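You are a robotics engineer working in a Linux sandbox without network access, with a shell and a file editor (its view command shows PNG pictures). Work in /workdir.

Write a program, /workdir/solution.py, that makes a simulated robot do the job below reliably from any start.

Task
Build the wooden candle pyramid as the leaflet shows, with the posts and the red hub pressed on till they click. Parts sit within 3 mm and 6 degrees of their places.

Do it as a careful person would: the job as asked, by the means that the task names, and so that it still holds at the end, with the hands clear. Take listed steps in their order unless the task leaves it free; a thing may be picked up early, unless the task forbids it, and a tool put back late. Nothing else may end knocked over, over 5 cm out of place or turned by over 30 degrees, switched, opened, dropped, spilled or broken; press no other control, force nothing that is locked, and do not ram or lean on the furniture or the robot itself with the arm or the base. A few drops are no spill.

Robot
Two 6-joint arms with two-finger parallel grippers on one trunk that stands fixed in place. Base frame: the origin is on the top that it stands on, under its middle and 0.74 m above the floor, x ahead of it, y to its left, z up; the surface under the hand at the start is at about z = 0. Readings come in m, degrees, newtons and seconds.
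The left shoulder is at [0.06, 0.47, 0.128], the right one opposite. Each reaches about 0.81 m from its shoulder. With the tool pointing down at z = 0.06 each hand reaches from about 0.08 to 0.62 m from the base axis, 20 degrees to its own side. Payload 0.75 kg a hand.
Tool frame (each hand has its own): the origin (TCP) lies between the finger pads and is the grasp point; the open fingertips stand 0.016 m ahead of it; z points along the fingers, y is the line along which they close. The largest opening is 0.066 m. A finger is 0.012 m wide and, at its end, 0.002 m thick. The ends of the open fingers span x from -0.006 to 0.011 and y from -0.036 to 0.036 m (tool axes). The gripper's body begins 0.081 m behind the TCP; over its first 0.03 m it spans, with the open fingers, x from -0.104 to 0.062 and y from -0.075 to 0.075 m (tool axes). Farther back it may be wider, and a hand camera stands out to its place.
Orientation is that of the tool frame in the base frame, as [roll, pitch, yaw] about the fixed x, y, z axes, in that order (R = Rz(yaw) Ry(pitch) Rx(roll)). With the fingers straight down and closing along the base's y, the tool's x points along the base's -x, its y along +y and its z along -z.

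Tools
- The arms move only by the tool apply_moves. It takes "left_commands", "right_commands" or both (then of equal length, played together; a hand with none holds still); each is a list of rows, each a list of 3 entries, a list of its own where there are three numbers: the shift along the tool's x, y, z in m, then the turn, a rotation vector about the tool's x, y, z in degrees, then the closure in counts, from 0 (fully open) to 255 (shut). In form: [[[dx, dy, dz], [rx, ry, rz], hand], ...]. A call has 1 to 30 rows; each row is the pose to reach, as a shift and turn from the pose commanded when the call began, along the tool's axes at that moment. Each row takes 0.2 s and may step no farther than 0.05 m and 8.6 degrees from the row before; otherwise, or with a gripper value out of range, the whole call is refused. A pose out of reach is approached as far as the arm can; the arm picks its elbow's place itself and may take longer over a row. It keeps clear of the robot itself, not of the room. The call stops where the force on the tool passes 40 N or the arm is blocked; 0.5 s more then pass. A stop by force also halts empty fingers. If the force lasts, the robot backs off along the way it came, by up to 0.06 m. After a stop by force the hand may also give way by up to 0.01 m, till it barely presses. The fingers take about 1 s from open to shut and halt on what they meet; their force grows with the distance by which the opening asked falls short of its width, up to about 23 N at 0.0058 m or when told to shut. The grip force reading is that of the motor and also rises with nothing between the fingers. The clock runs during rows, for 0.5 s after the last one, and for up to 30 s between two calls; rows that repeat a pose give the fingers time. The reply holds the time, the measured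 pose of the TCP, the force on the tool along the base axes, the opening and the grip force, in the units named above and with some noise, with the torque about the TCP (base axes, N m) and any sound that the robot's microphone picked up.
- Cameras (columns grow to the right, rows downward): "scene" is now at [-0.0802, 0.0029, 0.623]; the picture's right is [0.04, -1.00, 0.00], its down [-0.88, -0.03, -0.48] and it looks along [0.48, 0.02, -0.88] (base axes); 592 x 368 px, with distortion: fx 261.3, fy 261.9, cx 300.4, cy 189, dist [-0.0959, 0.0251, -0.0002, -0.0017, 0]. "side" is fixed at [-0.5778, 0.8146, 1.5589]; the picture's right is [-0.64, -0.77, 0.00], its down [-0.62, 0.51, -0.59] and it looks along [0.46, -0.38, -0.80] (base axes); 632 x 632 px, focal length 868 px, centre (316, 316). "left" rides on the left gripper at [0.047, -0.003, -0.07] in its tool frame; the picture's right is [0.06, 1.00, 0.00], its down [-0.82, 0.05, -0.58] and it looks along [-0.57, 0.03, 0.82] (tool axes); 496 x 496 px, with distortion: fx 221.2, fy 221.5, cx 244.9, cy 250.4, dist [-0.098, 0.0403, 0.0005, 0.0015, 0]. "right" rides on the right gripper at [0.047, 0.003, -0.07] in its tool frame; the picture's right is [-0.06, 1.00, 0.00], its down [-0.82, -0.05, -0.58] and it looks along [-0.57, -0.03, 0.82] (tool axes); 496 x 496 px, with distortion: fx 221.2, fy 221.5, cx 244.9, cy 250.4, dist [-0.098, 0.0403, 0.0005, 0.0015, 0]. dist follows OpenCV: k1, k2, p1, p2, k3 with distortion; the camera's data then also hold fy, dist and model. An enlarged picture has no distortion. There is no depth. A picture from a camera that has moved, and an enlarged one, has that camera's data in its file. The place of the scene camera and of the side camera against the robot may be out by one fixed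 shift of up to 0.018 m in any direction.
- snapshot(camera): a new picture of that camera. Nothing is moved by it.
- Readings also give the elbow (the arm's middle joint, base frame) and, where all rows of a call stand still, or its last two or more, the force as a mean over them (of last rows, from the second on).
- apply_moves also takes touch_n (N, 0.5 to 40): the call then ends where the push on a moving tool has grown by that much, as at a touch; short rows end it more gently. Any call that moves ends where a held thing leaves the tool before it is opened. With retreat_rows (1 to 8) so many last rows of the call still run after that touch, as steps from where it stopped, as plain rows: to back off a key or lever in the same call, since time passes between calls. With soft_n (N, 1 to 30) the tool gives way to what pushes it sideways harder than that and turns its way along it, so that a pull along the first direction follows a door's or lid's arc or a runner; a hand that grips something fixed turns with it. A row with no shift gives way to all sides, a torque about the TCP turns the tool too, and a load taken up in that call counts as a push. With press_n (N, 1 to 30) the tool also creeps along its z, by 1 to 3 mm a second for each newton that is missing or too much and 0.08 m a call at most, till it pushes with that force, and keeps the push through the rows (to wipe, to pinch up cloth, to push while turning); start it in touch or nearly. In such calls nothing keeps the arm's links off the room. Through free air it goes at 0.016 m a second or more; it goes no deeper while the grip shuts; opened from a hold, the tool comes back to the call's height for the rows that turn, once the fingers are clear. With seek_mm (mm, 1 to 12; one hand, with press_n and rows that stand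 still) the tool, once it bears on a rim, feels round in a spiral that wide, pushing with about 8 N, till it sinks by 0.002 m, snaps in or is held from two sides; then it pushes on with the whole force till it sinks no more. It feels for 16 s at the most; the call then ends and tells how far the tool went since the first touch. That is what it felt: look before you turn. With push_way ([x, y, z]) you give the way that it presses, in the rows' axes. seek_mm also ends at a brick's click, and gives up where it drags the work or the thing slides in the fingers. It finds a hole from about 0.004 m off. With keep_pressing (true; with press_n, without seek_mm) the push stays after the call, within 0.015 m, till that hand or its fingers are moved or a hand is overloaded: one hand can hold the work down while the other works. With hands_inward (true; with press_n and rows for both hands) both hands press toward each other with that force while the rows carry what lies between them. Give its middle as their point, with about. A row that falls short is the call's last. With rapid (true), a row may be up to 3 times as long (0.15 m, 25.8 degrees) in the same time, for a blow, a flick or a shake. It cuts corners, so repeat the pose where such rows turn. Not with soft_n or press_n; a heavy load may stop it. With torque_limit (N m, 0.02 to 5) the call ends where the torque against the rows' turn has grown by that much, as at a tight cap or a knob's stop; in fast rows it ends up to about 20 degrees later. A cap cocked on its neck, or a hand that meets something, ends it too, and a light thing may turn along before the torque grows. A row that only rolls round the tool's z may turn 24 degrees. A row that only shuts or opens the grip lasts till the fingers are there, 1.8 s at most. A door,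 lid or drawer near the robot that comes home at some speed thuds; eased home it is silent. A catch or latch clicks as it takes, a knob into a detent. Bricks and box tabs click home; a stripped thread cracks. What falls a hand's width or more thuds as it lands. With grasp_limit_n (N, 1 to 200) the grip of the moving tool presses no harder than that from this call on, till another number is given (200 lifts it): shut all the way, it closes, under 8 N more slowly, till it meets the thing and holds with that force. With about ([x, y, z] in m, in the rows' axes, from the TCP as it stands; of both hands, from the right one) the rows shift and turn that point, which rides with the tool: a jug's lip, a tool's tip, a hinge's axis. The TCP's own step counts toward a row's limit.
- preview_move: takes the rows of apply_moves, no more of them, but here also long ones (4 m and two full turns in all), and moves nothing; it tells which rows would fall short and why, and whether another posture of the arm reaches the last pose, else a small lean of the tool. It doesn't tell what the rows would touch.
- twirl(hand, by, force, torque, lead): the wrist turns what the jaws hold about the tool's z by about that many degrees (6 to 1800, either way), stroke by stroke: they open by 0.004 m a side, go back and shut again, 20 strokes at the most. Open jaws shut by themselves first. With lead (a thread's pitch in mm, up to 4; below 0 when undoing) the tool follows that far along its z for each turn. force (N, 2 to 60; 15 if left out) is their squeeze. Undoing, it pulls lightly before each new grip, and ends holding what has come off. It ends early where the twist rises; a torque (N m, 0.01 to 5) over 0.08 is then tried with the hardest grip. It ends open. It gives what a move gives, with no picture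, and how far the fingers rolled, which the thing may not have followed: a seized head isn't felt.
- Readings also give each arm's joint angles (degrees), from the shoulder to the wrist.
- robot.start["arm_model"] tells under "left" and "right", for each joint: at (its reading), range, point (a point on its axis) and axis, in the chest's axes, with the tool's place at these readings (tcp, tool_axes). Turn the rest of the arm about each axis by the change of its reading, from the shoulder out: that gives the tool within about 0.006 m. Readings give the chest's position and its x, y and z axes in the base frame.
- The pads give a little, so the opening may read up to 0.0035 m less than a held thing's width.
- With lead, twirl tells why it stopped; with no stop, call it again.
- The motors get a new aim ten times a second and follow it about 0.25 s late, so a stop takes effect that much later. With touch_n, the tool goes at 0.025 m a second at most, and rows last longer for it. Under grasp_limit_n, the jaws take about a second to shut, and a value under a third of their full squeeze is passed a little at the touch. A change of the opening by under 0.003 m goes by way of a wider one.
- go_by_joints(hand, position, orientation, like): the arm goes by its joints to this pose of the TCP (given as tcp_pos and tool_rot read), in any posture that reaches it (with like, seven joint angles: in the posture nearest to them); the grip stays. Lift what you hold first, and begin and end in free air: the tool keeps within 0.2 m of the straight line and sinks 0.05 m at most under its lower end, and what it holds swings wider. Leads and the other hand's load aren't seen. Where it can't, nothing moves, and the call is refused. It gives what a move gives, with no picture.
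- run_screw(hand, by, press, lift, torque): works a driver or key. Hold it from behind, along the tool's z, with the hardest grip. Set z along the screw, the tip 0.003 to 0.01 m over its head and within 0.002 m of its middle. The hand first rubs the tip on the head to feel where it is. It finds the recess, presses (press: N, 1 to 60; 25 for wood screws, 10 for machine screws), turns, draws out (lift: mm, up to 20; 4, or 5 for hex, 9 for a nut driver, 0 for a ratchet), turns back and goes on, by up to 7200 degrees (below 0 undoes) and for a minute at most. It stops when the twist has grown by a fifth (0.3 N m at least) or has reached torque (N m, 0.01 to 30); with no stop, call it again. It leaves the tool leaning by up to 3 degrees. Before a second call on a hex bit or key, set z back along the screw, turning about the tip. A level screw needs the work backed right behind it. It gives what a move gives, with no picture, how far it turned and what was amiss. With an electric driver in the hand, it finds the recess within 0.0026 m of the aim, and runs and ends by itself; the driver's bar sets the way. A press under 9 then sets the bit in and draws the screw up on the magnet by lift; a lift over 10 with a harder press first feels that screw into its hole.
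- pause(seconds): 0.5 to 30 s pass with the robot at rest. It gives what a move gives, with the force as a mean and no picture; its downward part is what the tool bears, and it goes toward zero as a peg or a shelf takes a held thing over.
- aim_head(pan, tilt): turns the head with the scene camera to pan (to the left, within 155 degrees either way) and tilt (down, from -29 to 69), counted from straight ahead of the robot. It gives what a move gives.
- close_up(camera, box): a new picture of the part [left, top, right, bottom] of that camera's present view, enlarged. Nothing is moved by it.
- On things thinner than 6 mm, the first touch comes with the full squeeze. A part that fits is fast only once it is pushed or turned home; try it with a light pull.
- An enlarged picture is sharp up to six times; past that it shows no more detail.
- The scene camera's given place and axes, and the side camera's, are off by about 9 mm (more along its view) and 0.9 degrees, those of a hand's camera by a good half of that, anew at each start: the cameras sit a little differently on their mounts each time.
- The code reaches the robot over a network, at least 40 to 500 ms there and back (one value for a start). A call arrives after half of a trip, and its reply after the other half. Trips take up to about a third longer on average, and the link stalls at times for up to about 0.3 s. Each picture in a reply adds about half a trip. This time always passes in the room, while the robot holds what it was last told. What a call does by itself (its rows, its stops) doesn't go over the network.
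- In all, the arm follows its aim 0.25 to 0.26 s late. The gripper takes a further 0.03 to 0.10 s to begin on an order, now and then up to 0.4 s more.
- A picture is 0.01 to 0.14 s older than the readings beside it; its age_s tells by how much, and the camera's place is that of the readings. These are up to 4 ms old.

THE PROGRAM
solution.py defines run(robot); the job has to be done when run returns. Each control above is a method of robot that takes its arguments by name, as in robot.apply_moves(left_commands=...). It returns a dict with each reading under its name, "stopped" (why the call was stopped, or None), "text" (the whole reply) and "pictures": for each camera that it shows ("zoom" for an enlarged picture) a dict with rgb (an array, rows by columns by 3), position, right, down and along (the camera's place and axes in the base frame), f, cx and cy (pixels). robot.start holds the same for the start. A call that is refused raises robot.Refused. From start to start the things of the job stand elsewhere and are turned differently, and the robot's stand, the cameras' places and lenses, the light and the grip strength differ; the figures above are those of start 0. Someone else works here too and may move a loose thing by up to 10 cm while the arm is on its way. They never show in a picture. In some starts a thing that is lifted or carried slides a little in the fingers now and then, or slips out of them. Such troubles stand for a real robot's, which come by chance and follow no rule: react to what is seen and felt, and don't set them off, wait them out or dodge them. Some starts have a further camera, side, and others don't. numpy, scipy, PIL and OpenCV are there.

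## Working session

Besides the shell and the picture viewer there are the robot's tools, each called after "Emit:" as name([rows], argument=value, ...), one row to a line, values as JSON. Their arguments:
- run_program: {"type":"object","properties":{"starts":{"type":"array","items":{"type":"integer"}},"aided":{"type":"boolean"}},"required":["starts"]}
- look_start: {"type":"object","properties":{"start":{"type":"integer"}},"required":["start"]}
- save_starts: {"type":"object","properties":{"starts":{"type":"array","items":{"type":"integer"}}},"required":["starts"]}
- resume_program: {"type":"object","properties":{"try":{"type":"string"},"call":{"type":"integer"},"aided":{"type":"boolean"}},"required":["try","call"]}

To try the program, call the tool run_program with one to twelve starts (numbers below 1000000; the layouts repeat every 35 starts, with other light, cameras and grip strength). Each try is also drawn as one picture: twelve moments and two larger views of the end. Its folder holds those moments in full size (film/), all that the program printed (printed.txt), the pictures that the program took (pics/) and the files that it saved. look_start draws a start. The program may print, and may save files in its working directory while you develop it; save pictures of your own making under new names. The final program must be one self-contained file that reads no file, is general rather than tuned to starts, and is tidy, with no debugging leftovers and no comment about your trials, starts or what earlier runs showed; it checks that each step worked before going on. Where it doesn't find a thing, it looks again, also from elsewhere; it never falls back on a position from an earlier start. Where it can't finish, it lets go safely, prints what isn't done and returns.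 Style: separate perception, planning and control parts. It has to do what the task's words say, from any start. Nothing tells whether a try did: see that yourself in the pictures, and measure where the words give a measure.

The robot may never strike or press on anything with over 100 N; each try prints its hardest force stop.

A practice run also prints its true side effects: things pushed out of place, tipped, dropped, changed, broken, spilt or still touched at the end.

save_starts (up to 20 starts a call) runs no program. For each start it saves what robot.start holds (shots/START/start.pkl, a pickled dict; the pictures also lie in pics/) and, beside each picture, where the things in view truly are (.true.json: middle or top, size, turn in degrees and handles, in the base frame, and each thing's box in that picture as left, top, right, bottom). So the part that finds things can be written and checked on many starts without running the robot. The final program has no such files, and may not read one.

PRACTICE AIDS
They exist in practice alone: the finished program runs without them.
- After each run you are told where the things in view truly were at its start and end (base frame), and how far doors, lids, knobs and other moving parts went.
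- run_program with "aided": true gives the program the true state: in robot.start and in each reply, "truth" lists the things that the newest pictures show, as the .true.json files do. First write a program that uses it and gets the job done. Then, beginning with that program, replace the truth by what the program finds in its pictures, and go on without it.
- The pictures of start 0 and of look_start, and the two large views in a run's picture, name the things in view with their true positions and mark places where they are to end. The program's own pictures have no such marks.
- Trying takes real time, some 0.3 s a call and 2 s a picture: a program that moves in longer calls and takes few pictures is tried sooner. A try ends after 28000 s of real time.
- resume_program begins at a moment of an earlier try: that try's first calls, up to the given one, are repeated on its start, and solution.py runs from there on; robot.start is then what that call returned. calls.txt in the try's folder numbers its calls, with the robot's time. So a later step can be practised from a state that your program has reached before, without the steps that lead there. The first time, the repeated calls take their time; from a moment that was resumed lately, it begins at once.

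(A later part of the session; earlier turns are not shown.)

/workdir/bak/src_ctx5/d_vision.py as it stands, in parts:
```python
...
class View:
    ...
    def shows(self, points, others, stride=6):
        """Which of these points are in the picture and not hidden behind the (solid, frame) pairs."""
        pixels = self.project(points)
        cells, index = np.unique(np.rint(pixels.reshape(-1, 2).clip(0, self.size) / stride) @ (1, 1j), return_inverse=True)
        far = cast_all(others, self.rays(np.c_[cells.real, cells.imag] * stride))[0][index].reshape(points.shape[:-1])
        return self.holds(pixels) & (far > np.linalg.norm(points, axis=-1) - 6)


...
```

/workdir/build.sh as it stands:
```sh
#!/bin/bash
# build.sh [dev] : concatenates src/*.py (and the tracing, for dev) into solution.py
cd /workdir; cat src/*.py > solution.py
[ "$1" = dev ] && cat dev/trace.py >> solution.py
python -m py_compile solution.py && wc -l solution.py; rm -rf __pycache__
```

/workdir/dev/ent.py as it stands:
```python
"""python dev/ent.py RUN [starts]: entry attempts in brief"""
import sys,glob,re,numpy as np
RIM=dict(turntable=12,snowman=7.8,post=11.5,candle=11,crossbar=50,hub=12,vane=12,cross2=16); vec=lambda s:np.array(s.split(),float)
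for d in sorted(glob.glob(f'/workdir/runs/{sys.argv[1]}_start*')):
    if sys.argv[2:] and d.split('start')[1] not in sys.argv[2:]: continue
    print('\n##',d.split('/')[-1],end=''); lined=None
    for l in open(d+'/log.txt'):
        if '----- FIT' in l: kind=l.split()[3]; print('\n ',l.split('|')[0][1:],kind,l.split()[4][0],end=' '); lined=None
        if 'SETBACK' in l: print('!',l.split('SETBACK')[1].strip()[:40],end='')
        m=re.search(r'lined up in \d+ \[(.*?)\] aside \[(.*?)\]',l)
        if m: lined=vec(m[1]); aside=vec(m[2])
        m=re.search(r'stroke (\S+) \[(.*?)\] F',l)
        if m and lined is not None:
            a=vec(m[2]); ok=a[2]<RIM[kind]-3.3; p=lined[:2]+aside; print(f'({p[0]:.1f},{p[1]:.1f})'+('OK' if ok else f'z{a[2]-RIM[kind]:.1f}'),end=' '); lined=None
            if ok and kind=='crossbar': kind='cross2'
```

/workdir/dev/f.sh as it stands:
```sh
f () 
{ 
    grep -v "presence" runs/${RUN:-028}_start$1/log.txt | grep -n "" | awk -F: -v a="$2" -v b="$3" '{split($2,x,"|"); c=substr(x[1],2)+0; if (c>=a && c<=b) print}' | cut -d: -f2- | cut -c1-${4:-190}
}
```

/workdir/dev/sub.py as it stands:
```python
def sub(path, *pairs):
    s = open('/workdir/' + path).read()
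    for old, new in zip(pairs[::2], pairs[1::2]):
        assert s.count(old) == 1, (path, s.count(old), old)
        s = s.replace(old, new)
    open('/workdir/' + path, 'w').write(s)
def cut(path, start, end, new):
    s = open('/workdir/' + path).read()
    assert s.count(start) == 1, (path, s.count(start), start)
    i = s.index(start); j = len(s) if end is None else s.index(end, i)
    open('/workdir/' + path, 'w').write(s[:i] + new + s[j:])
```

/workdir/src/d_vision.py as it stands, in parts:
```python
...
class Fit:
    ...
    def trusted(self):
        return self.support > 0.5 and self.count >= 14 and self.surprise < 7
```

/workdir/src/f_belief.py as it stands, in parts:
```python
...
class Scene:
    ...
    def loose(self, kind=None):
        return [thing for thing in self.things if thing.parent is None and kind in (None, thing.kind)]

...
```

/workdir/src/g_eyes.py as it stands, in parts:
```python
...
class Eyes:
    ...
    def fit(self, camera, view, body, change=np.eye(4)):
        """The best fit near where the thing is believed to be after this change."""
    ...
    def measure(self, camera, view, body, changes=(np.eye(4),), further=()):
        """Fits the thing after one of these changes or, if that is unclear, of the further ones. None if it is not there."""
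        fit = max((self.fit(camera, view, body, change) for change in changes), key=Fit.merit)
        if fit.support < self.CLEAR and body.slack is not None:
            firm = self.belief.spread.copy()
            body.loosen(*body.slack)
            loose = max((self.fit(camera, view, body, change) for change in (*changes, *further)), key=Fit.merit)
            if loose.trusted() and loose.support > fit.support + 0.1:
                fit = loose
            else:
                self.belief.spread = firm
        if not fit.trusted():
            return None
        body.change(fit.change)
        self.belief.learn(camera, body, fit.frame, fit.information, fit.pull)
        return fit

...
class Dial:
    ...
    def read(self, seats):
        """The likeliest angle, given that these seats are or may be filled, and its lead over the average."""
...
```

```bash
cd /workdir && sed -n 18,50p dev/trace.py; python dev/ent.py 043 | tail -15; sed -n '/^class Aim/,$p' src/m_control.py; grep -n -B3 -A14 "^HANDLING" src/*.py
```

```text
        try: return old(self, *a, **k)
        finally: CPU[name] += time.process_time() - t
def pz(f): return f'{f[:3,3].round(1)} yaw {yaw_of(f):.0f} tilt {tilt_of(f):.1f}'
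@patch(Rig, 'call')
def _(old, self, name, **k):
    r = old(self, name, **k); ST['call'] += 1; ST['t'] = r.get('time', ST['t'])
    if r.get('truth'): ST['truth'] = r['truth']
    extra = [l for l in r['text'].split('\n') if l and not l.startswith(('left', 'right', 'time', 'chest', 'head')) and 'stops so far' not in l]
    if extra and name != 'close_up': log('  TEXT', extra, r.get('stopped'))
    return r
FITS = []
@patch(Eyes, 'fit')
def _(old, self, camera, view, body, change=np.eye(4)):
    prior = self.belief.between(camera, body)[0]; f = old(self, camera, view, body, change); FITS.append((f, difference(prior, f.frame))); return f
@patch(Eyes, 'measure')
def _(old, self, camera, view, body, *a):
    FITS.clear(); ok = old(self, camera, view, body, *a); ST['fit'] += 1
    f, d = max(FITS, key=lambda e: e[0].merit())
    log(f'  fit {ST["fit"]} {camera.name} {body.kind.name} {"ok" if ok else "FAIL"} sup', '/'.join(f'{e[0].support:.2f}' for e in FITS), f'n {f.count:.0f} sur {f.surprise:.1f}', d)
    if ok and len(a) > 1 and any(ok.change is c for c in a[1]): log('  SLID', body.kind.name, difference(np.eye(4), ok.change))
    os.makedirs('fits', exist_ok=True); im = view.rgb.copy()
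    for p in Outline(view, body.kind.solid, f.frame, self.others(camera, body), count=400).pixels:
        cv2.circle(im, tuple(np.round(p * 16).astype(int)), 10, (0, 255, 255), -1, cv2.LINE_AA, 4)
    cv2.putText(im, f'{body.kind.name} {f.support:.2f}', (4, 44), 0, 0.6, (255, 255, 0), 2)
    cv2.imwrite(f'fits/{ST["fit"]:03d}.jpg', im[:, :, ::-1], [1, 85])
    return ok
@patch(Eyes, 'measure_turning')
def _(old, self, camera, view, body):
    y = yaw_of(body.world()); ok = old(self, camera, view, body); log(f'  turned {body.kind.name} by {wrap(yaw_of(body.world()) - y):.1f} lead {ST["lead"]:.0f}'); return ok
@patch(Eyes, 'gauge')
def _(old, self, camera, base):
    f = old(self, camera, base); log('gauge', camera.name, f and f'{f.support:.2f} {f.surprise:.1f}'); return f
@patch(Eyes, 'find_mount')
  119 snowman l (-0.2,0.3)OK 
  148 snowman r (-0.7,-1.6)z-0.8 (-0.2,-0.8)z-2.1 (-1.8,0.2)z-1.9 ! the snowman has turned in the fingers
  185 snowman r (-0.3,-1.4)OK 
  212 post r (-0.4,-0.4)OK 
  235 post r (-0.7,0.5)OK 
  258 candle r (-0.5,-0.0)OK 
  302 candle l (0.1,-0.2)OK 
  325 crossbar l (-0.1,-0.5)OK (0.6,0.1)z-1.2 (-0.0,-0.5)z-2.8 
  380 hub l (0.6,-0.5)z-1.7 (-0.4,-0.4)OK 
  422 vane l (-0.4,-0.3)OK 
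  451 vane l (-0.4,-0.5)z0.2 (-0.6,0.0)OK 
  486 vane l (0.2,-0.4)OK 
  510 vane r (0.1,-0.5)z0.6 (-1.1,-0.6)OK 
  571 vane l (-0.2,0.2)OK 
  618 vane l (-0.2,-0.1)OK src/k_plan.py-78-        self.landings = [Landing(kind, *way) for way in sorted([*enumerate(kind.rests), *tips], key=FIRST)]
src/k_plan.py-79-
src/k_plan.py-80-
src/k_plan.py:81:HANDLING = {
src/k_plan.py-82-    TURNTABLE: Handling(TURNTABLE, round_grips(50, 4, 40, 28, 50, 12), 40, 12, [(0, lying(0, 28))]),
src/k_plan.py-83-    SNOWMAN: Handling(SNOWMAN, round_grips(15, 9, 38, 28, 19.5, 9), 36, 7.8, lead=(-0.55, 0, 0.8)),
src/k_plan.py-84-    POST: Handling(POST, round_grips(52, 4, 36, 20, 56, 8), 34, 11.5, clicks=True, lead=(-0.35, 0.1, 0)),
src/k_plan.py-85-    CANDLE: Handling(CANDLE, round_grips(38, 6, 32, 22, 40, 5), 30, 11, lead=(-0.5, 0.55, 0)),
src/k_plan.py-86-    CROSSBAR: Handling(CROSSBAR, crossbar_grips(), 38, 16, [(0, lying(0, 0, 50))]),
src/k_plan.py-87-    HUB: Handling(HUB, round_grips(26, 10, 34, 20, 28, 8), 32, 12, [(0, lying(0, 28))], clicks=True),
src/k_plan.py-88-    VANE: Handling(VANE, vane_grips(), 17, 12, [(0, lying(0, 4, -50)), (1, lying(0, -4, -108))], lead=(-0.1, 0, 0.3)),
src/k_plan.py-89-}
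src/k_plan.py-90-STAND_OFF, LIFT, FLATTEST = 45, 35, -0.45
src/k_plan.py-91-Move = collections.namedtuple('Move', 'cost hand part grip hold spot')
src/k_plan.py-92-
src/k_plan.py-93-
src/k_plan.py-94-def strain(joints):
src/k_plan.py-95-    """How awkward a posture is: near the end of the reach or of a joint's range, or twisted."""
```

```bash
cd /workdir && cat dev/ent2.py dev/ent3.py; grep -n -A32 "^class Aim" src/*.py | cut -d- -f3-
```

```text
import glob, re, sys, numpy as np, collections, cv2, pickle
def nums(s): return np.array([float(x) for x in re.findall(r'-?\d+\.?\d*(?:e-?\d+)?', s)])
RIM = dict(turntable=12, snowman=7.8, post=11.5, candle=11, hub=12, vane=12)
rows = []
for lg in sorted(glob.glob('runs/0[34]*/log.txt') + glob.glob('runs/02[89]*/log.txt')):
    if '037_start30' in lg: continue
    kind = None; cur = None; base = None; nth = collections.Counter(); visit = 0
    for l in open(lg):
        m = re.search(r'----- FIT (\w+) (\w+) \[(.*?)\] yaw (\S+)', l)
        if m:
            kind, hand, at, yaw = m[1], m[2], nums(m[3]), float(m[4]); k = 0; visit += 1
            if kind == 'turntable': base = at
        if '=====' in l or 'SET DOWN' in l: kind = None
        if 'LEFT' in l and 'seated' in l: nth[l.split('LEFT ')[1].split()[0]] += 1; kind = None
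        if kind not in RIM: continue
        m = re.search(r'lined up in (\d+) \[(.*?)\] aside \[(.*?)\]', l)
        if m:
            cur = dict(run=lg.split('/')[1], kind=kind, hand=hand, yaw=yaw, n=int(m[1]), start=nums(m[2])[:2] + nums(m[3]), up=nums(m[2])[2], k=k, nth=nth[kind], visit=visit, at=at,
                       radial=np.degrees(np.arctan2(*(at - base)[1::-1])), strokes=[]); rows.append(cur); k += 1
        m = re.search(r'stroke (\S+) \[(.*?)\] F \[(.*?)\] gap \S+ q \[(.*?)\]', l)
        if m and cur is not None: cur['strokes'].append(nums(m[2])); cur['q'] = nums(m[4])
        if 'glide off' in l: cur = None
rows = [r for r in rows if r['strokes']]
for r in rows: r['ok'] = min(s[2] for s in r['strokes']) < RIM[r['kind']] - 3.3; r['end'] = r['strokes'][0][:2]
pickle.dump(rows, open('/tmp/ent.pkl', 'wb'))
for kind in RIM:
    for n in range(6):
        f = [r['ok'] for r in rows if r['kind'] == kind and r['nth'] == n and r['k'] == 0]; a = [r for r in rows if r['kind'] == kind and r['nth'] == n]
        if f: print(kind, n, len(f), f'first {np.mean(f):.2f} tries/visit {len(a) / len(f):.2f}')
def R(a): a = np.radians(a); return np.array([[np.cos(a), -np.sin(a)], [np.sin(a), np.cos(a)]])
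kind = sys.argv[1]; tiles = []
for which in ('start', 'end'):
    line = []
    for name in ('arm', 'yaw', 'radial'):
        im = np.full((500, 500, 3), 255, np.uint8)
        for g in range(-4, 5): cv2.line(im, (250 + 60 * g, 0), (250 + 60 * g, 500), (200,) * 3 if g else (0,) * 3); cv2.line(im, (0, 250 + 60 * g), (500, 250 + 60 * g), (200,) * 3 if g else (0,) * 3)
        for r in rows:
            if r['kind'] == kind:
                p = r[which] if name == 'arm' else R(r['q'][0] - r[name]) @ r[which]
                cv2.circle(im, (int(250 + 60 * p[0]), int(250 - 60 * p[1])), 3, (0, 170, 0) if r['ok'] else (0, 0, 230), -1 if r['k'] == 0 else 1)
        cv2.putText(im, f'{which} {name}', (5, 20), 0, 0.6, (0, 0, 0)); line.append(im)
    tiles.append(np.hstack(line))
cv2.imwrite('/tmp/m.png', np.vstack(tiles))
import pickle, numpy as np
from scipy.optimize import minimize
np.set_printoptions(precision=2, suppress=True, linewidth=200)
rows = pickle.load(open('/tmp/ent.pkl', 'rb'))
def h(a): a = np.radians(a); return np.c_[np.cos(a), np.sin(a)]
for kind in ('turntable', 'snowman', 'post', 'candle', 'hub', 'vane'):
    rs = [r for r in rows if r['kind'] == kind and r['k'] < 4]
    p = np.array([r['start'] for r in rs]); ok = np.array([r['ok'] for r in rs]); q = np.array([r['q'][0] for r in rs])
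    yaw = np.array([r['yaw'] for r in rs]) - q + (180 if kind == 'vane' else 0); rad = np.array([r['radial'] for r in rs]) - q
    side = np.array([1 if r['hand'] == 'left' else -1 for r in rs])[:, None]
    F = dict(arm=h(0 * q), sight=h(yaw), radial=h(rad), armx=h(0 * q + 90), sightx=h(yaw + 90), sightxs=h(yaw + 90) * side, radx=h(rad + 90))
    print(kind, len(rs))
    for use in (('arm', 'sight'), ('arm', 'radial'), ('arm', 'sight', 'radial'), tuple(F)):
        if kind in ('turntable', 'hub'): use = tuple(u for u in use if not u.startswith('rad'))
        def nll(x):
            d = p - sum(c * F[u] for c, u in zip(x[3:], use)); r = np.linalg.norm(d, axis=1)
            ch = (0.02 + 0.97 / (1 + np.exp(-x[2])) / (1 + np.exp((r - x[0]) / np.exp(x[1])))).clip(1e-3, 0.999)
            return -np.where(ok, np.log(ch), np.log(1 - ch)).sum() + 0.5 * (x[3:] ** 2).sum()
        r = minimize(nll, np.r_[1.3, -1, 2, np.zeros(len(use))])
        print('   ', f'nll {r.fun:.1f} radius {r.x[0]:.2f} soft {np.exp(r.x[1]):.2f} top {1 / (1 + np.exp(-r.x[2])):.2f}', {u: f'{c:.2f}±{s:.2f}' for u, c, s in zip(use, r.x[3:], np.sqrt(np.diag(r.hess_inv))[3:])})
src/k_plan.py:348:class Aim:
    """The odds of where seats truly are, against where one hand's camera sees them: along and across its sight."""

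    PLACES = grid(*[np.linspace(-3.6, 3.6, 25)] * 2)
    FRESH = (1 + np.square(PLACES).sum(1) / 1.5) ** -2.5

    def __init__(self):
        self.odds = self.FRESH / self.FRESH.sum()

    def chances(self, aims):
        """How likely a part goes in at each of these aims, for each true place."""
        return 0.02 + 0.9 * np.exp(-(cdist(aims, self.PLACES) / 1.5) ** 3)

    def best(self):
        return self.PLACES[(self.chances(self.PLACES) @ self.odds).argmax()]

    def learn(self, aim, entered):
        chance = self.chances([aim])[0]
        odds = self.odds * (chance if entered else 1 - chance)
        self.odds = odds / odds.sum()

    def renew(self):
        """Allows for another part and posture."""
        self.odds = 0.85 * self.odds + 0.15 * self.FRESH / self.FRESH.sum()


def rim_height(kind):
    """The height over its seat where a part first meets the pyramid."""
    return SHAFT_TOP + WASHER_TOP - PLATE_TOP - POST_SHOULDER if kind is CROSSBAR else HANDLING[kind].rim


def is_steady(kind, grip):
    """Whether this grip is near enough to one that is meant for fitting the part."""
```

```bash
cd /workdir && export OMP_NUM_THREADS=1; sed "s#sorted(glob.glob('runs/0\[34\]\*/log.txt') + glob.glob('runs/02\[89\]\*/log.txt'))#sorted(glob.glob('runs/04[2-9]*/log.txt'))#" dev/ent2.py > dev/ent2b.py; python dev/ent2b.py candle; python dev/ent3.py | grep -v "armx" | cut -c1-150; cp /tmp/m.png pics/v.png
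```

```text
turntable 0 24 first 0.71 tries/visit 1.42
snowman 0 24 first 0.92 tries/visit 1.21
snowman 1 25 first 0.68 tries/visit 1.44
snowman 2 25 first 0.84 tries/visit 1.28
post 0 24 first 0.96 tries/visit 1.04
post 1 24 first 0.83 tries/visit 1.17
candle 0 28 first 0.79 tries/visit 1.46
candle 1 27 first 0.59 tries/visit 2.15
hub 0 24 first 0.92 tries/visit 1.08
vane 0 24 first 0.83 tries/visit 1.25
vane 1 24 first 0.79 tries/visit 1.42
vane 2 24 first 0.83 tries/visit 1.29
vane 3 24 first 0.83 tries/visit 1.17
vane 4 24 first 0.62 tries/visit 1.42
vane 5 21 first 0.71 tries/visit 1.33
turntable 34
    nll 13.4 radius 1.09 soft 0.08 top 0.92 {'arm': '-0.08±0.11', 'sight': '-0.54±0.17'}
    nll 17.0 radius 0.82 soft 0.23 top 1.00 {'arm': '-0.15±0.14'}
    nll 13.4 radius 1.09 soft 0.08 top 0.92 {'arm': '-0.08±0.11', 'sight': '-0.54±0.17'}
snowman 96
    nll 51.8 radius 2.12 soft 0.00 top 0.77 {'arm': '-1.31±0.01', 'sight': '0.04±0.28'}
    nll 53.6 radius 1.54 soft 0.73 top 1.00 {'arm': '-0.92±0.28', 'radial': '0.97±0.21'}
    nll 52.9 radius 1.58 soft 0.66 top 1.00 {'arm': '-0.86±0.30', 'sight': '-0.35±0.30', 'radial': '1.08±0.21'}
post 53
    nll 11.5 radius 0.94 soft 0.00 top 0.95 {'arm': '0.03±0.42', 'sight': '0.02±0.92'}
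    nll 11.5 radius 0.93 soft 0.00 top 0.95 {'arm': '0.04±0.17', 'radial': '-0.00±0.88'}
    nll 11.5 radius 0.93 soft 0.00 top 0.95 {'arm': '0.03±0.40', 'sight': '0.02±0.78', 'radial': '-0.00±0.59'}
candle 88
    nll 54.2 radius 1.27 soft 0.33 top 0.73 {'arm': '-0.32±0.28', 'sight': '0.23±0.28'}
    nll 52.5 radius 1.20 soft 0.28 top 0.76 {'arm': '-0.22±0.18', 'radial': '-0.42±0.21'}
    nll 52.5 radius 1.19 soft 0.29 top 0.77 {'arm': '-0.23±0.29', 'sight': '0.02±0.32', 'radial': '-0.41±0.24'}
hub 26
    nll 3.9 radius 0.81 soft 0.03 top 1.00 {'arm': '-0.06±0.04', 'sight': '-0.04±0.04'}
    nll 4.2 radius 0.83 soft 0.05 top 1.00 {'arm': '-0.09±0.08'}
    nll 3.9 radius 0.81 soft 0.03 top 1.00 {'arm': '-0.06±0.04', 'sight': '-0.04±0.04'}
vane 185
    nll 95.6 radius 1.92 soft 0.85 top 1.00 {'arm': '-1.04±0.44', 'sight': '0.86±0.43'}
    nll 94.8 radius 1.89 soft 0.77 top 1.00 {'arm': '-1.17±0.37', 'radial': '-1.02±0.39'}
    nll 94.8 radius 1.90 soft 0.78 top 1.00 {'arm': '-1.18±0.40', 'sight': '0.09±0.77', 'radial': '-0.95±0.75'}/workdir/dev/ent3.py:17: RuntimeWarning: overflow encountered in exp
  ch = (0.02 + 0.97 / (1 + np.exp(-x[2])) / (1 + np.exp((r - x[0]) / np.exp(x[1])))).clip(1e-3, 0.999)
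/workdir/dev/ent3.py:17: RuntimeWarning: overflow encountered in exp
  ch = (0.02 + 0.97 / (1 + np.exp(-x[2])) / (1 + np.exp((r - x[0]) / np.exp(x[1])))).clip(1e-3, 0.999)
/workdir/dev/ent3.py:17: RuntimeWarning: overflow encountered in exp
  ch = (0.02 + 0.97 / (1 + np.exp(-x[2])) / (1 + np.exp((r - x[0]) / np.exp(x[1])))).clip(1e-3, 0.999)
/workdir/dev/ent3.py:17: RuntimeWarning: overflow encountered in exp
  ch = (0.02 + 0.97 / (1 + np.exp(-x[2])) / (1 + np.exp((r - x[0]) / np.exp(x[1])))).clip(1e-3, 0.999)
/workdir/dev/ent3.py:17: RuntimeWarning: overflow encountered in exp
  ch = (0.02 + 0.97 / (1 + np.exp(-x[2])) / (1 + np.exp((r - x[0]) / np.exp(x[1])))).clip(1e-3, 0.999)
/workdir/dev/ent3.py:17: RuntimeWarning: overflow encountered in exp
  ch = (0.02 + 0.97 / (1 + np.exp(-x[2])) / (1 + np.exp((r - x[0]) / np.exp(x[1])))).clip(1e-3, 0.999)
/workdir/dev/ent3.py:17: RuntimeWarning: overflow encountered in exp
  ch = (0.02 + 0.97 / (1 + np.exp(-x[2])) / (1 + np.exp((r - x[0]) / np.exp(x[1])))).clip(1e-3, 0.999)
/workdir/dev/ent3.py:17: RuntimeWarning: overflow encountered in exp
  ch = (0.02 + 0.97 / (1 + np.exp(-x[2])) / (1 + np.exp((r - x[0]) / np.exp(x[1])))).clip(1e-3, 0.999)
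/workdir/dev/ent3.py:17: RuntimeWarning: overflow encountered in exp
  ch = (0.02 + 0.97 / (1 + np.exp(-x[2])) / (1 + np.exp((r - x[0]) / np.exp(x[1])))).clip(1e-3, 0.999)
/workdir/dev/ent3.py:17: RuntimeWarning: overflow encountered in exp
  ch = (0.02 + 0.97 / (1 + np.exp(-x[2])) / (1 + np.exp((r - x[0]) / np.exp(x[1])))).clip(1e-3, 0.999)
```

View /workdir/pics/v.png

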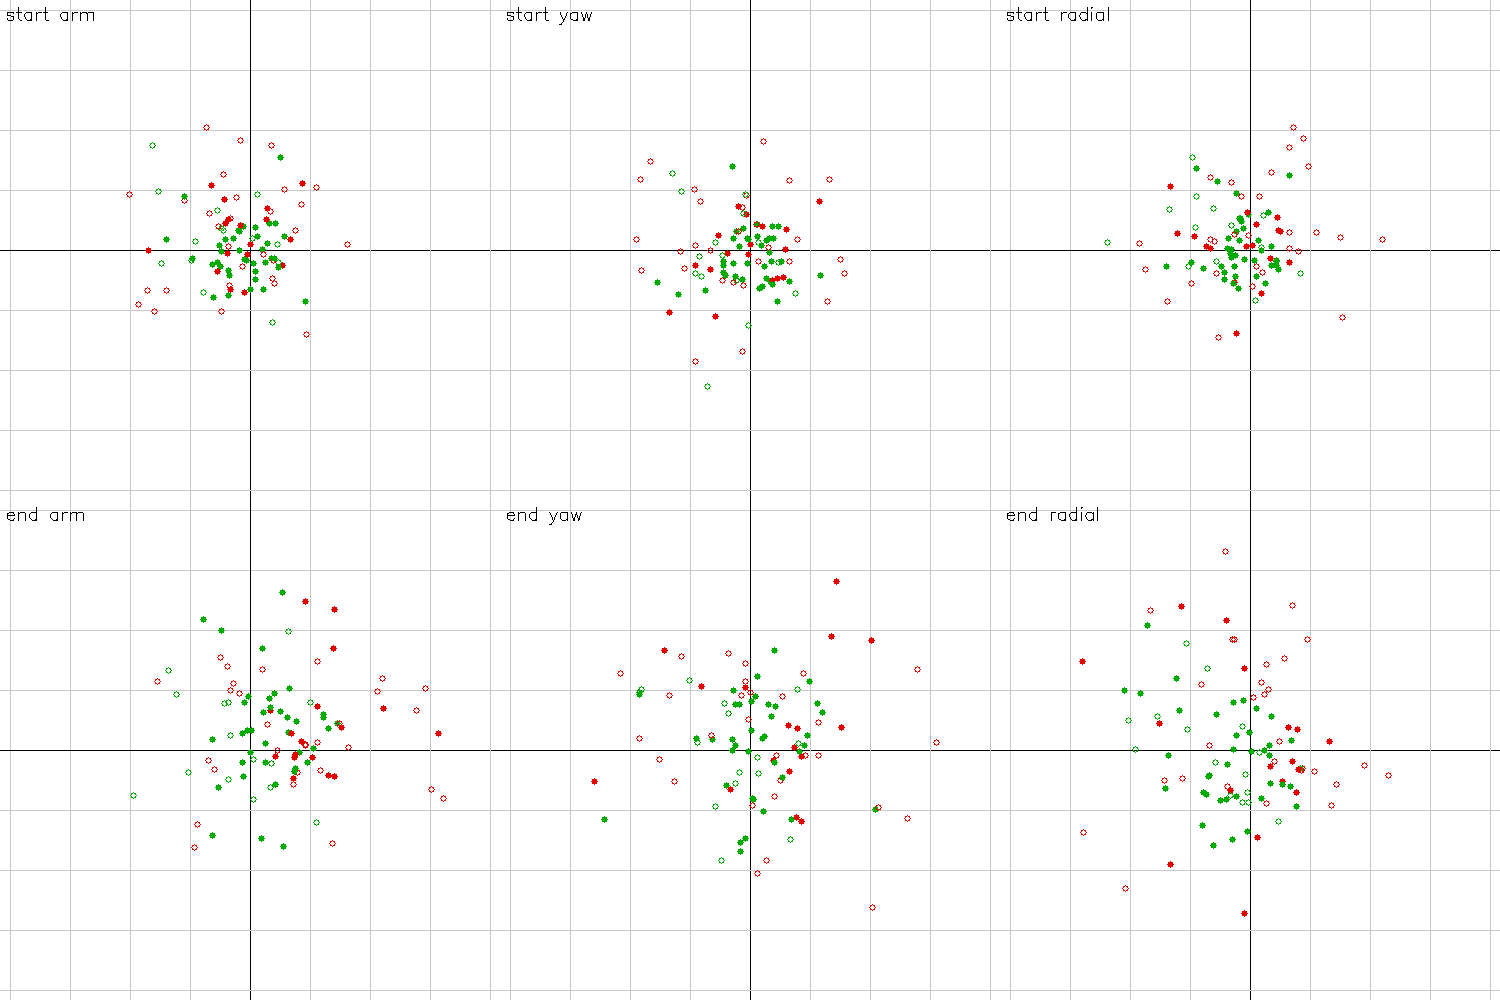

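```bash
cd /workdir && python - <<'E'
exec(open('/workdir/dev/sub.py').read())
sub('src/g_eyes.py', "            if loose.trusted() and loose.support > fit.support + 0.1:\n", "            if loose.beats(fit):\n")
sub('src/d_vision.py', """        return self.support > 0.5 and self.count >= 14 and self.surprise < 7
""", """        return self.support > 0.5 and self.count >= 14 and self.surprise < 7

    def beats(self, other):
        \"\"\"Whether it is clearly the better fit, and not just because less of its outline shows.\"\"\"
        explains = self.support * self.count > 0.9 * other.support * other.count or not other.trusted()
        return self.trusted() and explains and self.support > other.support + 0.1
""")
E
. dev/f.sh; for s in 043_start7017 043_start7024 043_start7025 043_start7034 042_start7001 042_start7000; do echo == $s; grep -v presence runs/$s/log.txt | grep -B3 "SETBACK" | cut -c1-165; done
```

```text
== 043_start7017
[124|188] travel right to [ 231. -441.   57.] [ 43.  -5. 143. -29.  74. 149.] room 17.1 3.4
[128|200]   fit 52 right snowman ok sup 0.83 n 227 sur 1.9 [ 0.22  0.96 -0.88  0.17  0.1   0.06]
[130|201]   fit 53 right snowman ok sup 0.83 n 229 sur 0.9 [ 0.    0.18 -0.26  0.01  0.1   0.01]
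[131|203] !!!!! SETBACK right hand out of reach, approached as far as the arm can
--
[292|452]   fit 111 left crossbar ok sup 0.97 n 119 sur 0.3 [-0.1  -0.03  0.07  0.    0.   -0.02]
[293|454]   grasp miss [-0.51 -0.52  1.25 -0.14 -0.4   0.16] F [-0.9  0.3  2.3] gap 40.3 q [-130.  -10.  148.   12.   53.   29.]
[295|458]   TEXT ['stopped in row 6 (left hand): the held thing left the tool; the commanded pose is now the measured one'] stopped in row 6 (left hand): the held th
[295|458] !!!!! SETBACK stopped in row 6 (left hand): the held thing left the tool; the commanded pose is now the measured one
== 043_start7024
[279|513] ----- FIT hub right [338.7 -77.2 159. ] yaw 24 tilt 0.1
[279|513] travel right to [338. -78. 234.] [55. 18. 65. -0. 87.  1.] room 23.5 25.0
[280|517]   TEXT ['heard: thud', 'stopped in row 10 (right hand): the held thing left the tool; the commanded pose is now the measured one'] stopped in row 10 (right
[280|517] !!!!! SETBACK stopped in row 10 (right hand): the held thing left the tool; the commanded pose is now the measured one
--
[515|973]   fit 215 right hub ok sup 0.90 n 171 sur 0.5 [-0.34  0.3  -0.07 -0.06 -0.13  0.02]
[515|973]   turned hub by 60.0 lead 4294
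[515|973]   fit 216 right vane ok sup 0.83 n 114 sur 0.7 [ 0.12  0.18  0.24  0.14 -0.18  0.22]
[518|982] !!!!! SETBACK the fingers did not get round the vane
== 043_start7025
[134|209]   fit 56 right snowman ok sup 0.72 n 191 sur 1.1 [ 0.43 -0.64  0.56 -2.55 -1.48 -0.02]
[134|209]   fit 57 right turntable ok sup 0.80 n 260 sur 0.4 [ 0.01 -0.19 -0.11  0.03 -0.04  0.82]
[134|209]   turned turntable by 0.8 lead 242
[134|209] !!!!! SETBACK the snowman has turned in the fingers
== 043_start7034
[184|282]   fit 67 right snowman ok sup 0.78 n 211 sur 1.0 [-0.39 -0.63  0.27 -2.77  1.55 -0.  ]
[184|282]   fit 68 right turntable ok sup 0.82 n 260 sur 0.3 [ 0.1   0.   -0.   -0.06 -0.07 -0.45]
[184|282]   turned turntable by 2.5 lead 217
[184|282] !!!!! SETBACK the snowman has turned in the fingers
== 042_start7001
[325|517]   fit 129 right hub ok sup 0.90 n 235 sur 1.0 [ 0.33 -0.07 -0.15 -0.11  0.02  0.  ]
[326|519]   grasp miss [ 0.91 -0.4  -0.6  -0.03 -0.14  0.23] F [ 1.5 -1.4  3.3] gap 33.5 q [-19.   1. 130.  -2.  38.  -2.]
[328|523]   glide off by [-0.4   0.03 -0.18]  F [-0.3 -0.7 -4. ] gap 0.0 q [-19.  -4. 126.  -2.  46.  -2.]
[329|523] !!!!! SETBACK the hub is not in the hand as it should be
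[330|524]   TEXT ['stopped in row 1 (right hand): the held thing left the tool; the commanded pose is now the measured one'] stopped in row 1 (right hand): the held 
[330|524] !!!!! SETBACK stopped in row 1 (right hand): the held thing left the tool; the commanded pose is now the measured one
--
[552|893] travel right to [111.  48.  70.] [ 78.  41.  60.  17.  85. -17.] room 25.0 20.4
[556|908]   fit 211 right vane ok sup 0.92 n 224 sur 2.3 [-0.56 -3.04  1.87 -0.57  0.42  0.24]
[558|909]   fit 212 right vane ok sup 0.92 n 219 sur 1.1 [ 0.1  -0.41  0.25 -0.07  0.08 -0.04]
[561|914] !!!!! SETBACK the fingers did not get round the vane
--
[656|1109]   SLID vane [-7.71 -0.05  4.51  0.06 40.    0.55]
[656|1109]   fit 242 right hub ok sup 0.54/0.53 n 96 sur 0.6 [-0.24 -0.36 -0.26  0.07  0.01 -0.04]
[656|1109]   turned hub by -3.0 lead 5054
[656|1109] !!!!! SETBACK the vane or its seat has shifted
== 042_start7000
[324|528]   glide off by [-0.39 -0.58 -2.16] [ 0.51 -0.87 21.09  0.14 -0.31  0.  ] F [-0.3 -0.2 -4.9] gap 12.5 q [ 60.  16. 103.  -4.  34.  12.]
[325|528]   fit 109 right candle ok sup 0.92 n 137 sur 1.1 [-1.93 -1.04  0.32 -1.64  3.25  0.01]
[325|528]   fit 110 right base ok sup 0.94 n 240 sur 0.5 [-0.03  0.02  0.17  0.05 -0.05 -0.05]
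[325|528] !!!!! SETBACK the candle has turned in the fingers
--
[564|909]   SLID vane [-2.34  0.02  0.73  0.07 12.   -0.17]
[564|909]   fit 206 left hub ok sup 0.97 n 168 sur 1.0 [ 1.14  0.26  0.05 -0.04  0.14 -0.02]
[564|909]   turned hub by -0.0 lead 1873
[564|909] !!!!! SETBACK the seat is out of reach as the vane is held
--
[613|1005]   SLID vane [-1.74  0.01  1.11  0.02 12.   -0.11]
[613|1005]   fit 226 left hub ok sup 0.90 n 70 sur 0.5 [ 0.41 -0.37  0.02  0.02  0.06 -0.  ]
[613|1005]   turned hub by -0.0 lead 2535
[613|1005] !!!!! SETBACK the seat is out of reach as the vane is held
```

```bash
cd /workdir && export OMP_NUM_THREADS=1; ./build.sh; python dev/names.py | grep -v "unused local"; awk 'length>130' solution.py | wc -l; grep -n -i -E "start [0-9]|trial|earlier|debug|todo|open\(|truth|runs/" solution.py; sed -n 1,45p src/a_geometry.py; cat src/m_control.py
```

```text
2620 solution.py
unused globals ['CUP_FLOOR', 'SLOT_RING', 'VANE_SEAT', 'run']
attrs unknown ['Counter', 'Refused', 'as_euler', 'as_matrix', 'as_rotvec', 'at', 'defaultdict', 'equations', 'from_euler', 'from_matrix', 'hand', 'itemgetter', 'neighbors', 'simplices', 'spot', 'start', 'suppress']
never read []
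long lines []
0
"""Builds the wooden candle pyramid. Lengths are in mm and angles in degrees throughout."""
import collections
import contextlib
import functools
import itertools
import operator

import cv2
import numpy as np
from scipy import ndimage
from scipy.sparse.csgraph import dijkstra
from scipy.spatial import ConvexHull
from scipy.spatial.distance import cdist
from scipy.spatial.transform import Rotation

# ======================================================================================
# Geometry
# ======================================================================================

X, Y, Z = np.eye(3)
FIRST = operator.itemgetter(0)


def rot(vector):
    """Rotation matrix of a rotation vector."""
    return cv2.Rodrigues(np.radians(np.asarray(vector, float)))[0]


def rotvec(matrix):
    return Rotation.from_matrix(matrix[:3, :3]).as_rotvec(degrees=True)


def pose(turn=None, place=(0, 0, 0)):
    result = np.eye(4)
    if turn is not None:
        result[:3, :3] = turn
    result[:3, 3] = place
    return result


def shift(x=0.0, y=0.0, z=0.0):
    return pose(None, (x, y, z))


def spin(angle):


# ======================================================================================
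# Control: the link to the robot, and the hands
# ======================================================================================

class Setback(Exception):
    """A step did not go as planned."""


class Rig:
    """Every call goes through here, so that the belief follows the readings."""

    def __init__(self, robot):
        self.robot, self.belief, self.reading, self.clicks = robot, Belief(), robot.start, 0
        self.hands = {name: Hand(self, name) for name in SIDES}
        picture = robot.start['pictures']['scene']
        mast = Body(self.belief).put(None, np.eye(4), (8, 8, 8, 0.1, 0.1, 0.1))
        self.head = Camera(self.belief, 'scene', picture).put(mast, np.eye(4), (6, 6, 9, 1, 1, 1))
        self.head.link = camera_frame(picture)

    def call(self, name, **arguments):
        try:
            reply = getattr(self.robot, name)(**arguments)
        except self.robot.Refused as refusal:
            raise Setback(f'{name} was refused: {refusal}') from refusal
        self.clicks += any(sound in reply['text'] for sound in ('heard: snap', 'heard: click'))
        if 'left_tcp_pos' in reply:
            self.reading = reply
            for hand in self.hands.values():
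                hand.follow(hand.read_pose())
        return reply


class Hand(Body):
    """One gripper. Poses given to it are true ones; it allows for offsets, sag and friction."""

    FULL_GAP = 66
    WANDER = (0.5, 0.5, 0.5, 0.2, 0.2, 0.2)
    RUN_UP = np.array([0, 0.8, 0.8, 0, 0, 0])

    def __init__(self, rig, name):
        super().__init__(rig.belief)
        self.rig, self.name, self.kinematics = rig, name, Kinematics(SIDES[name])
        self.parking = np.array([-8.0 * SIDES[name], -8, 72, 0, 100, 0])
        self.arm = Linkage(rig.belief, self.kinematics)
        self.put(self.arm, np.eye(4), self.WANDER)
        self.link = shift(0.9, 0.2, 0.9)
        self.follow(self.read_pose())
        picture = rig.reading['pictures'][name]
        self.camera = Camera(rig.belief, name, picture).put(self, np.eye(4), (5, 5, 5, 0.5, 0.5, 0.5))
        self.camera.link = inverse(self.read_pose()) @ camera_frame(picture)
        self.drag, self.learnt = np.zeros(6), np.zeros((2, 6))
        self.order, self.adrift, self.closure, self.load = self.read_pose(), True, 0, None

    def read(self, what):
        return np.array(self.rig.reading[f'{self.name}_{what}'], float)

    def read_pose(self):
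        return pose(Rotation.from_euler('xyz', self.read('tool_rot'), degrees=True).as_matrix(), 1000 * self.read('tcp_pos'))

    @property
    def gap(self):
        return round(1000 * float(self.read('finger_gap')), 1)

    @property
    def opening(self):
        """The gap that was last asked for."""
        return self.FULL_GAP * (1 - self.closure / 255)

    def follow(self, read_pose):
        joints = self.kinematics.solve(read_pose, False)
        self.fade(np.exp(-max(np.abs(joints - self.arm.joints).max() - 0.2, 0) / 25), self.WANDER)
        self.arm.joints = joints

    def joints(self):
        """The posture in which an ideal arm would hold the tool where this one does."""
        return self.kinematics.solve(self.world(), False)

    def shapes(self):
        tool = self.world()
        frames = self.kinematics.frames(self.arm.joints + self.arm.offsets)
        return [(make_fingers(round(2 * self.gap) / 2), tool), (PALM, tool), *zip(LINKS, frames)]

    def take_over(self):
        """If the commanded pose is only roughly known, sets it anew where the hand is. Only in free air."""
        if self.adrift:
            order = self.kinematics.forward(self.arm.joints - self.lag(self.arm.joints))
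            with contextlib.suppress(Setback):
                self.rig.call('go_by_joints', hand=self.name, position=list(order[:3, 3] / 1000),
                              orientation=list(Rotation.from_matrix(order[:3, :3]).as_euler('xyz', degrees=True)),
                              like=list(self.read('joint angles')))
                self.order, self.adrift = order, False

    def send(self, orders):
        """Plays commanded poses, as the motors read them."""
        for first in range(0, len(orders), 30):
            steps = [difference(self.order, order) for order in orders[first:first + 30]]
            rows = [[list(step[:3] / 1000), list(step[3:]), self.closure] for step in steps]
            reply = self.rig.call('apply_moves', **{f'{self.name}_commands': rows})
            self.order = orders[first + len(rows) - 1]
            trouble = reply['stopped'] or next((key for key in reply if 'out of reach' in key), None)
            if trouble:
                self.order, self.adrift = self.read_pose(), True
                raise Setback(trouble)

    def lag(self, joints):
        """How far from its aim each joint rests, through sag and the friction of its last motion."""
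        lever = norm((carry(self.kinematics.forward(joints), -110 * Z) - self.kinematics.shoulder)[:2]) / 1000
        sag, friction = np.array([(0, 2.2 * lever, 0.47, 0, 0.1, 0), (0.12, 0.2 + 1.25 * lever, 0.52, 0.16, 0.16, 0.17)])
        return sag - friction * self.drag + (self.learnt * (1 + np.outer((1, -1), self.drag)) / 2).sum(0)

    def motor_joints(self, tool):
        """What the joints read when the true tool is at this pose."""
        return self.kinematics.solve(tool @ inverse(self.link @ self.frame), False) - self.arm.offsets

    def lead(self, postures):
        """The aims that bring the joints through these readings."""
        aims = []
        for last, joints in zip([self.arm.joints] + postures, postures):
            self.drag = np.clip(self.drag + (joints - last) / 0.12, -1, 1)
            aims.append(joints - self.lag(joints))
        return aims

    def play(self, aims):
        orders = [self.order]
        for aim in aims:
            step = difference(orders[-1], self.kinematics.forward(aim))
            count = int(max(norm(step[:3]) / 48, norm(step[3:]) / 8.3)) + 1
            orders += [nudge(orders[-1], step * (k + 1) / count) for k in range(count)]
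        self.send(orders[1:])

    def move(self, postures, rate=0.3, keep=False):
        """Goes through these postures in free air, and learns from where it comes to rest.

        The joints marked in keep return to the aims that they have, so that friction holds them."""
        aim, drag = self.kinematics.solve(self.order, False), self.drag
        aims = [np.where(keep, aim + joints - postures[-1], new) for joints, new in zip(postures, self.lead(postures))]
        self.drag = np.where(keep, drag, self.drag)
        self.play(aims + aims[-1:])
        if not self.adrift and postures[-1][2] > STRETCHED:
            miss = np.where(keep, 0, np.clip(self.arm.joints - postures[-1], -1, 1))
            self.learnt = np.clip(self.learnt + rate * miss * (np.outer((1, -1), self.drag) > 0.5), -1, 1)

    def approach(self, tool, way, keep=False):
        """Comes to the pose along this way, with a run-up that takes up the big joints' friction."""
        goal = self.motor_joints(tool)
        change = goal - self.motor_joints(moved(tool, -way))
        start = goal - np.where(change < -0.3 * self.RUN_UP, -1, 1) * np.maximum(np.abs(change), self.RUN_UP)
        self.move([start, start, goal], 0.4, keep)

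    def stroke(self, way, stride=5):
        """Shifts the command straight on, perhaps into contact; joints with no part in it stay put."""
        now = self.world()
        lead = self.kinematics.solve(self.order, False) - self.motor_joints(now)
        shares = np.linspace(0, 1, int(norm(way) / stride) + 2)[1:]
        aims = [lead + self.motor_joints(moved(now, way * share)) for share in shares]
        self.play(aims + aims[-1:])

    def line(self, tool, stride):
        start = self.world()
        step = difference(start, tool)
        count = int(max(norm(step[:3]), 4 * norm(step[3:])) / stride) + 1
        return [nudge(start, step * (k + 1) / count) for k in range(count)]

    def glide(self, tool, stride=12):
        self.move([self.motor_joints(step) for step in self.line(tool, stride)])

    def travel(self, postures):
        """Follows a route, easing in and out of each leg."""
        self.take_over()
        tools, last = [], self.joints()
        for joints in postures:
            count = int(max(joint_travel(joints - last) / 30, np.abs(joints - last).max() / 6)) + 2
            shares = np.arange(1, count + 1) / count
            tools += [self.kinematics.forward(last + (joints - last) * share)
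                      for share in shares - 0.06 * np.sin(2 * np.pi * shares)]
            last = joints
        self.move([self.motor_joints(tool) for tool in tools], 0.15)
        self.take_over()

    def set_gap(self, gap):
        closure = int(np.clip(round(255 * (1 - gap / self.FULL_GAP)), 0, 255))
        if closure != self.closure:
            self.closure = closure
            self.send([self.order] * (2 + int(abs(gap - self.gap) / 12)))

    def grasp(self):
        """Shuts the fingers. If they lever against the table and are stopped, they go on from where the hand gave way."""
        try:
            self.set_gap(0)
        except Setback:
            with contextlib.suppress(Setback):
                self.send([self.order] * 4)

    def relax(self):
        """Takes the push off the tool."""
        self.play(self.lead([self.arm.joints]) * 2)
```

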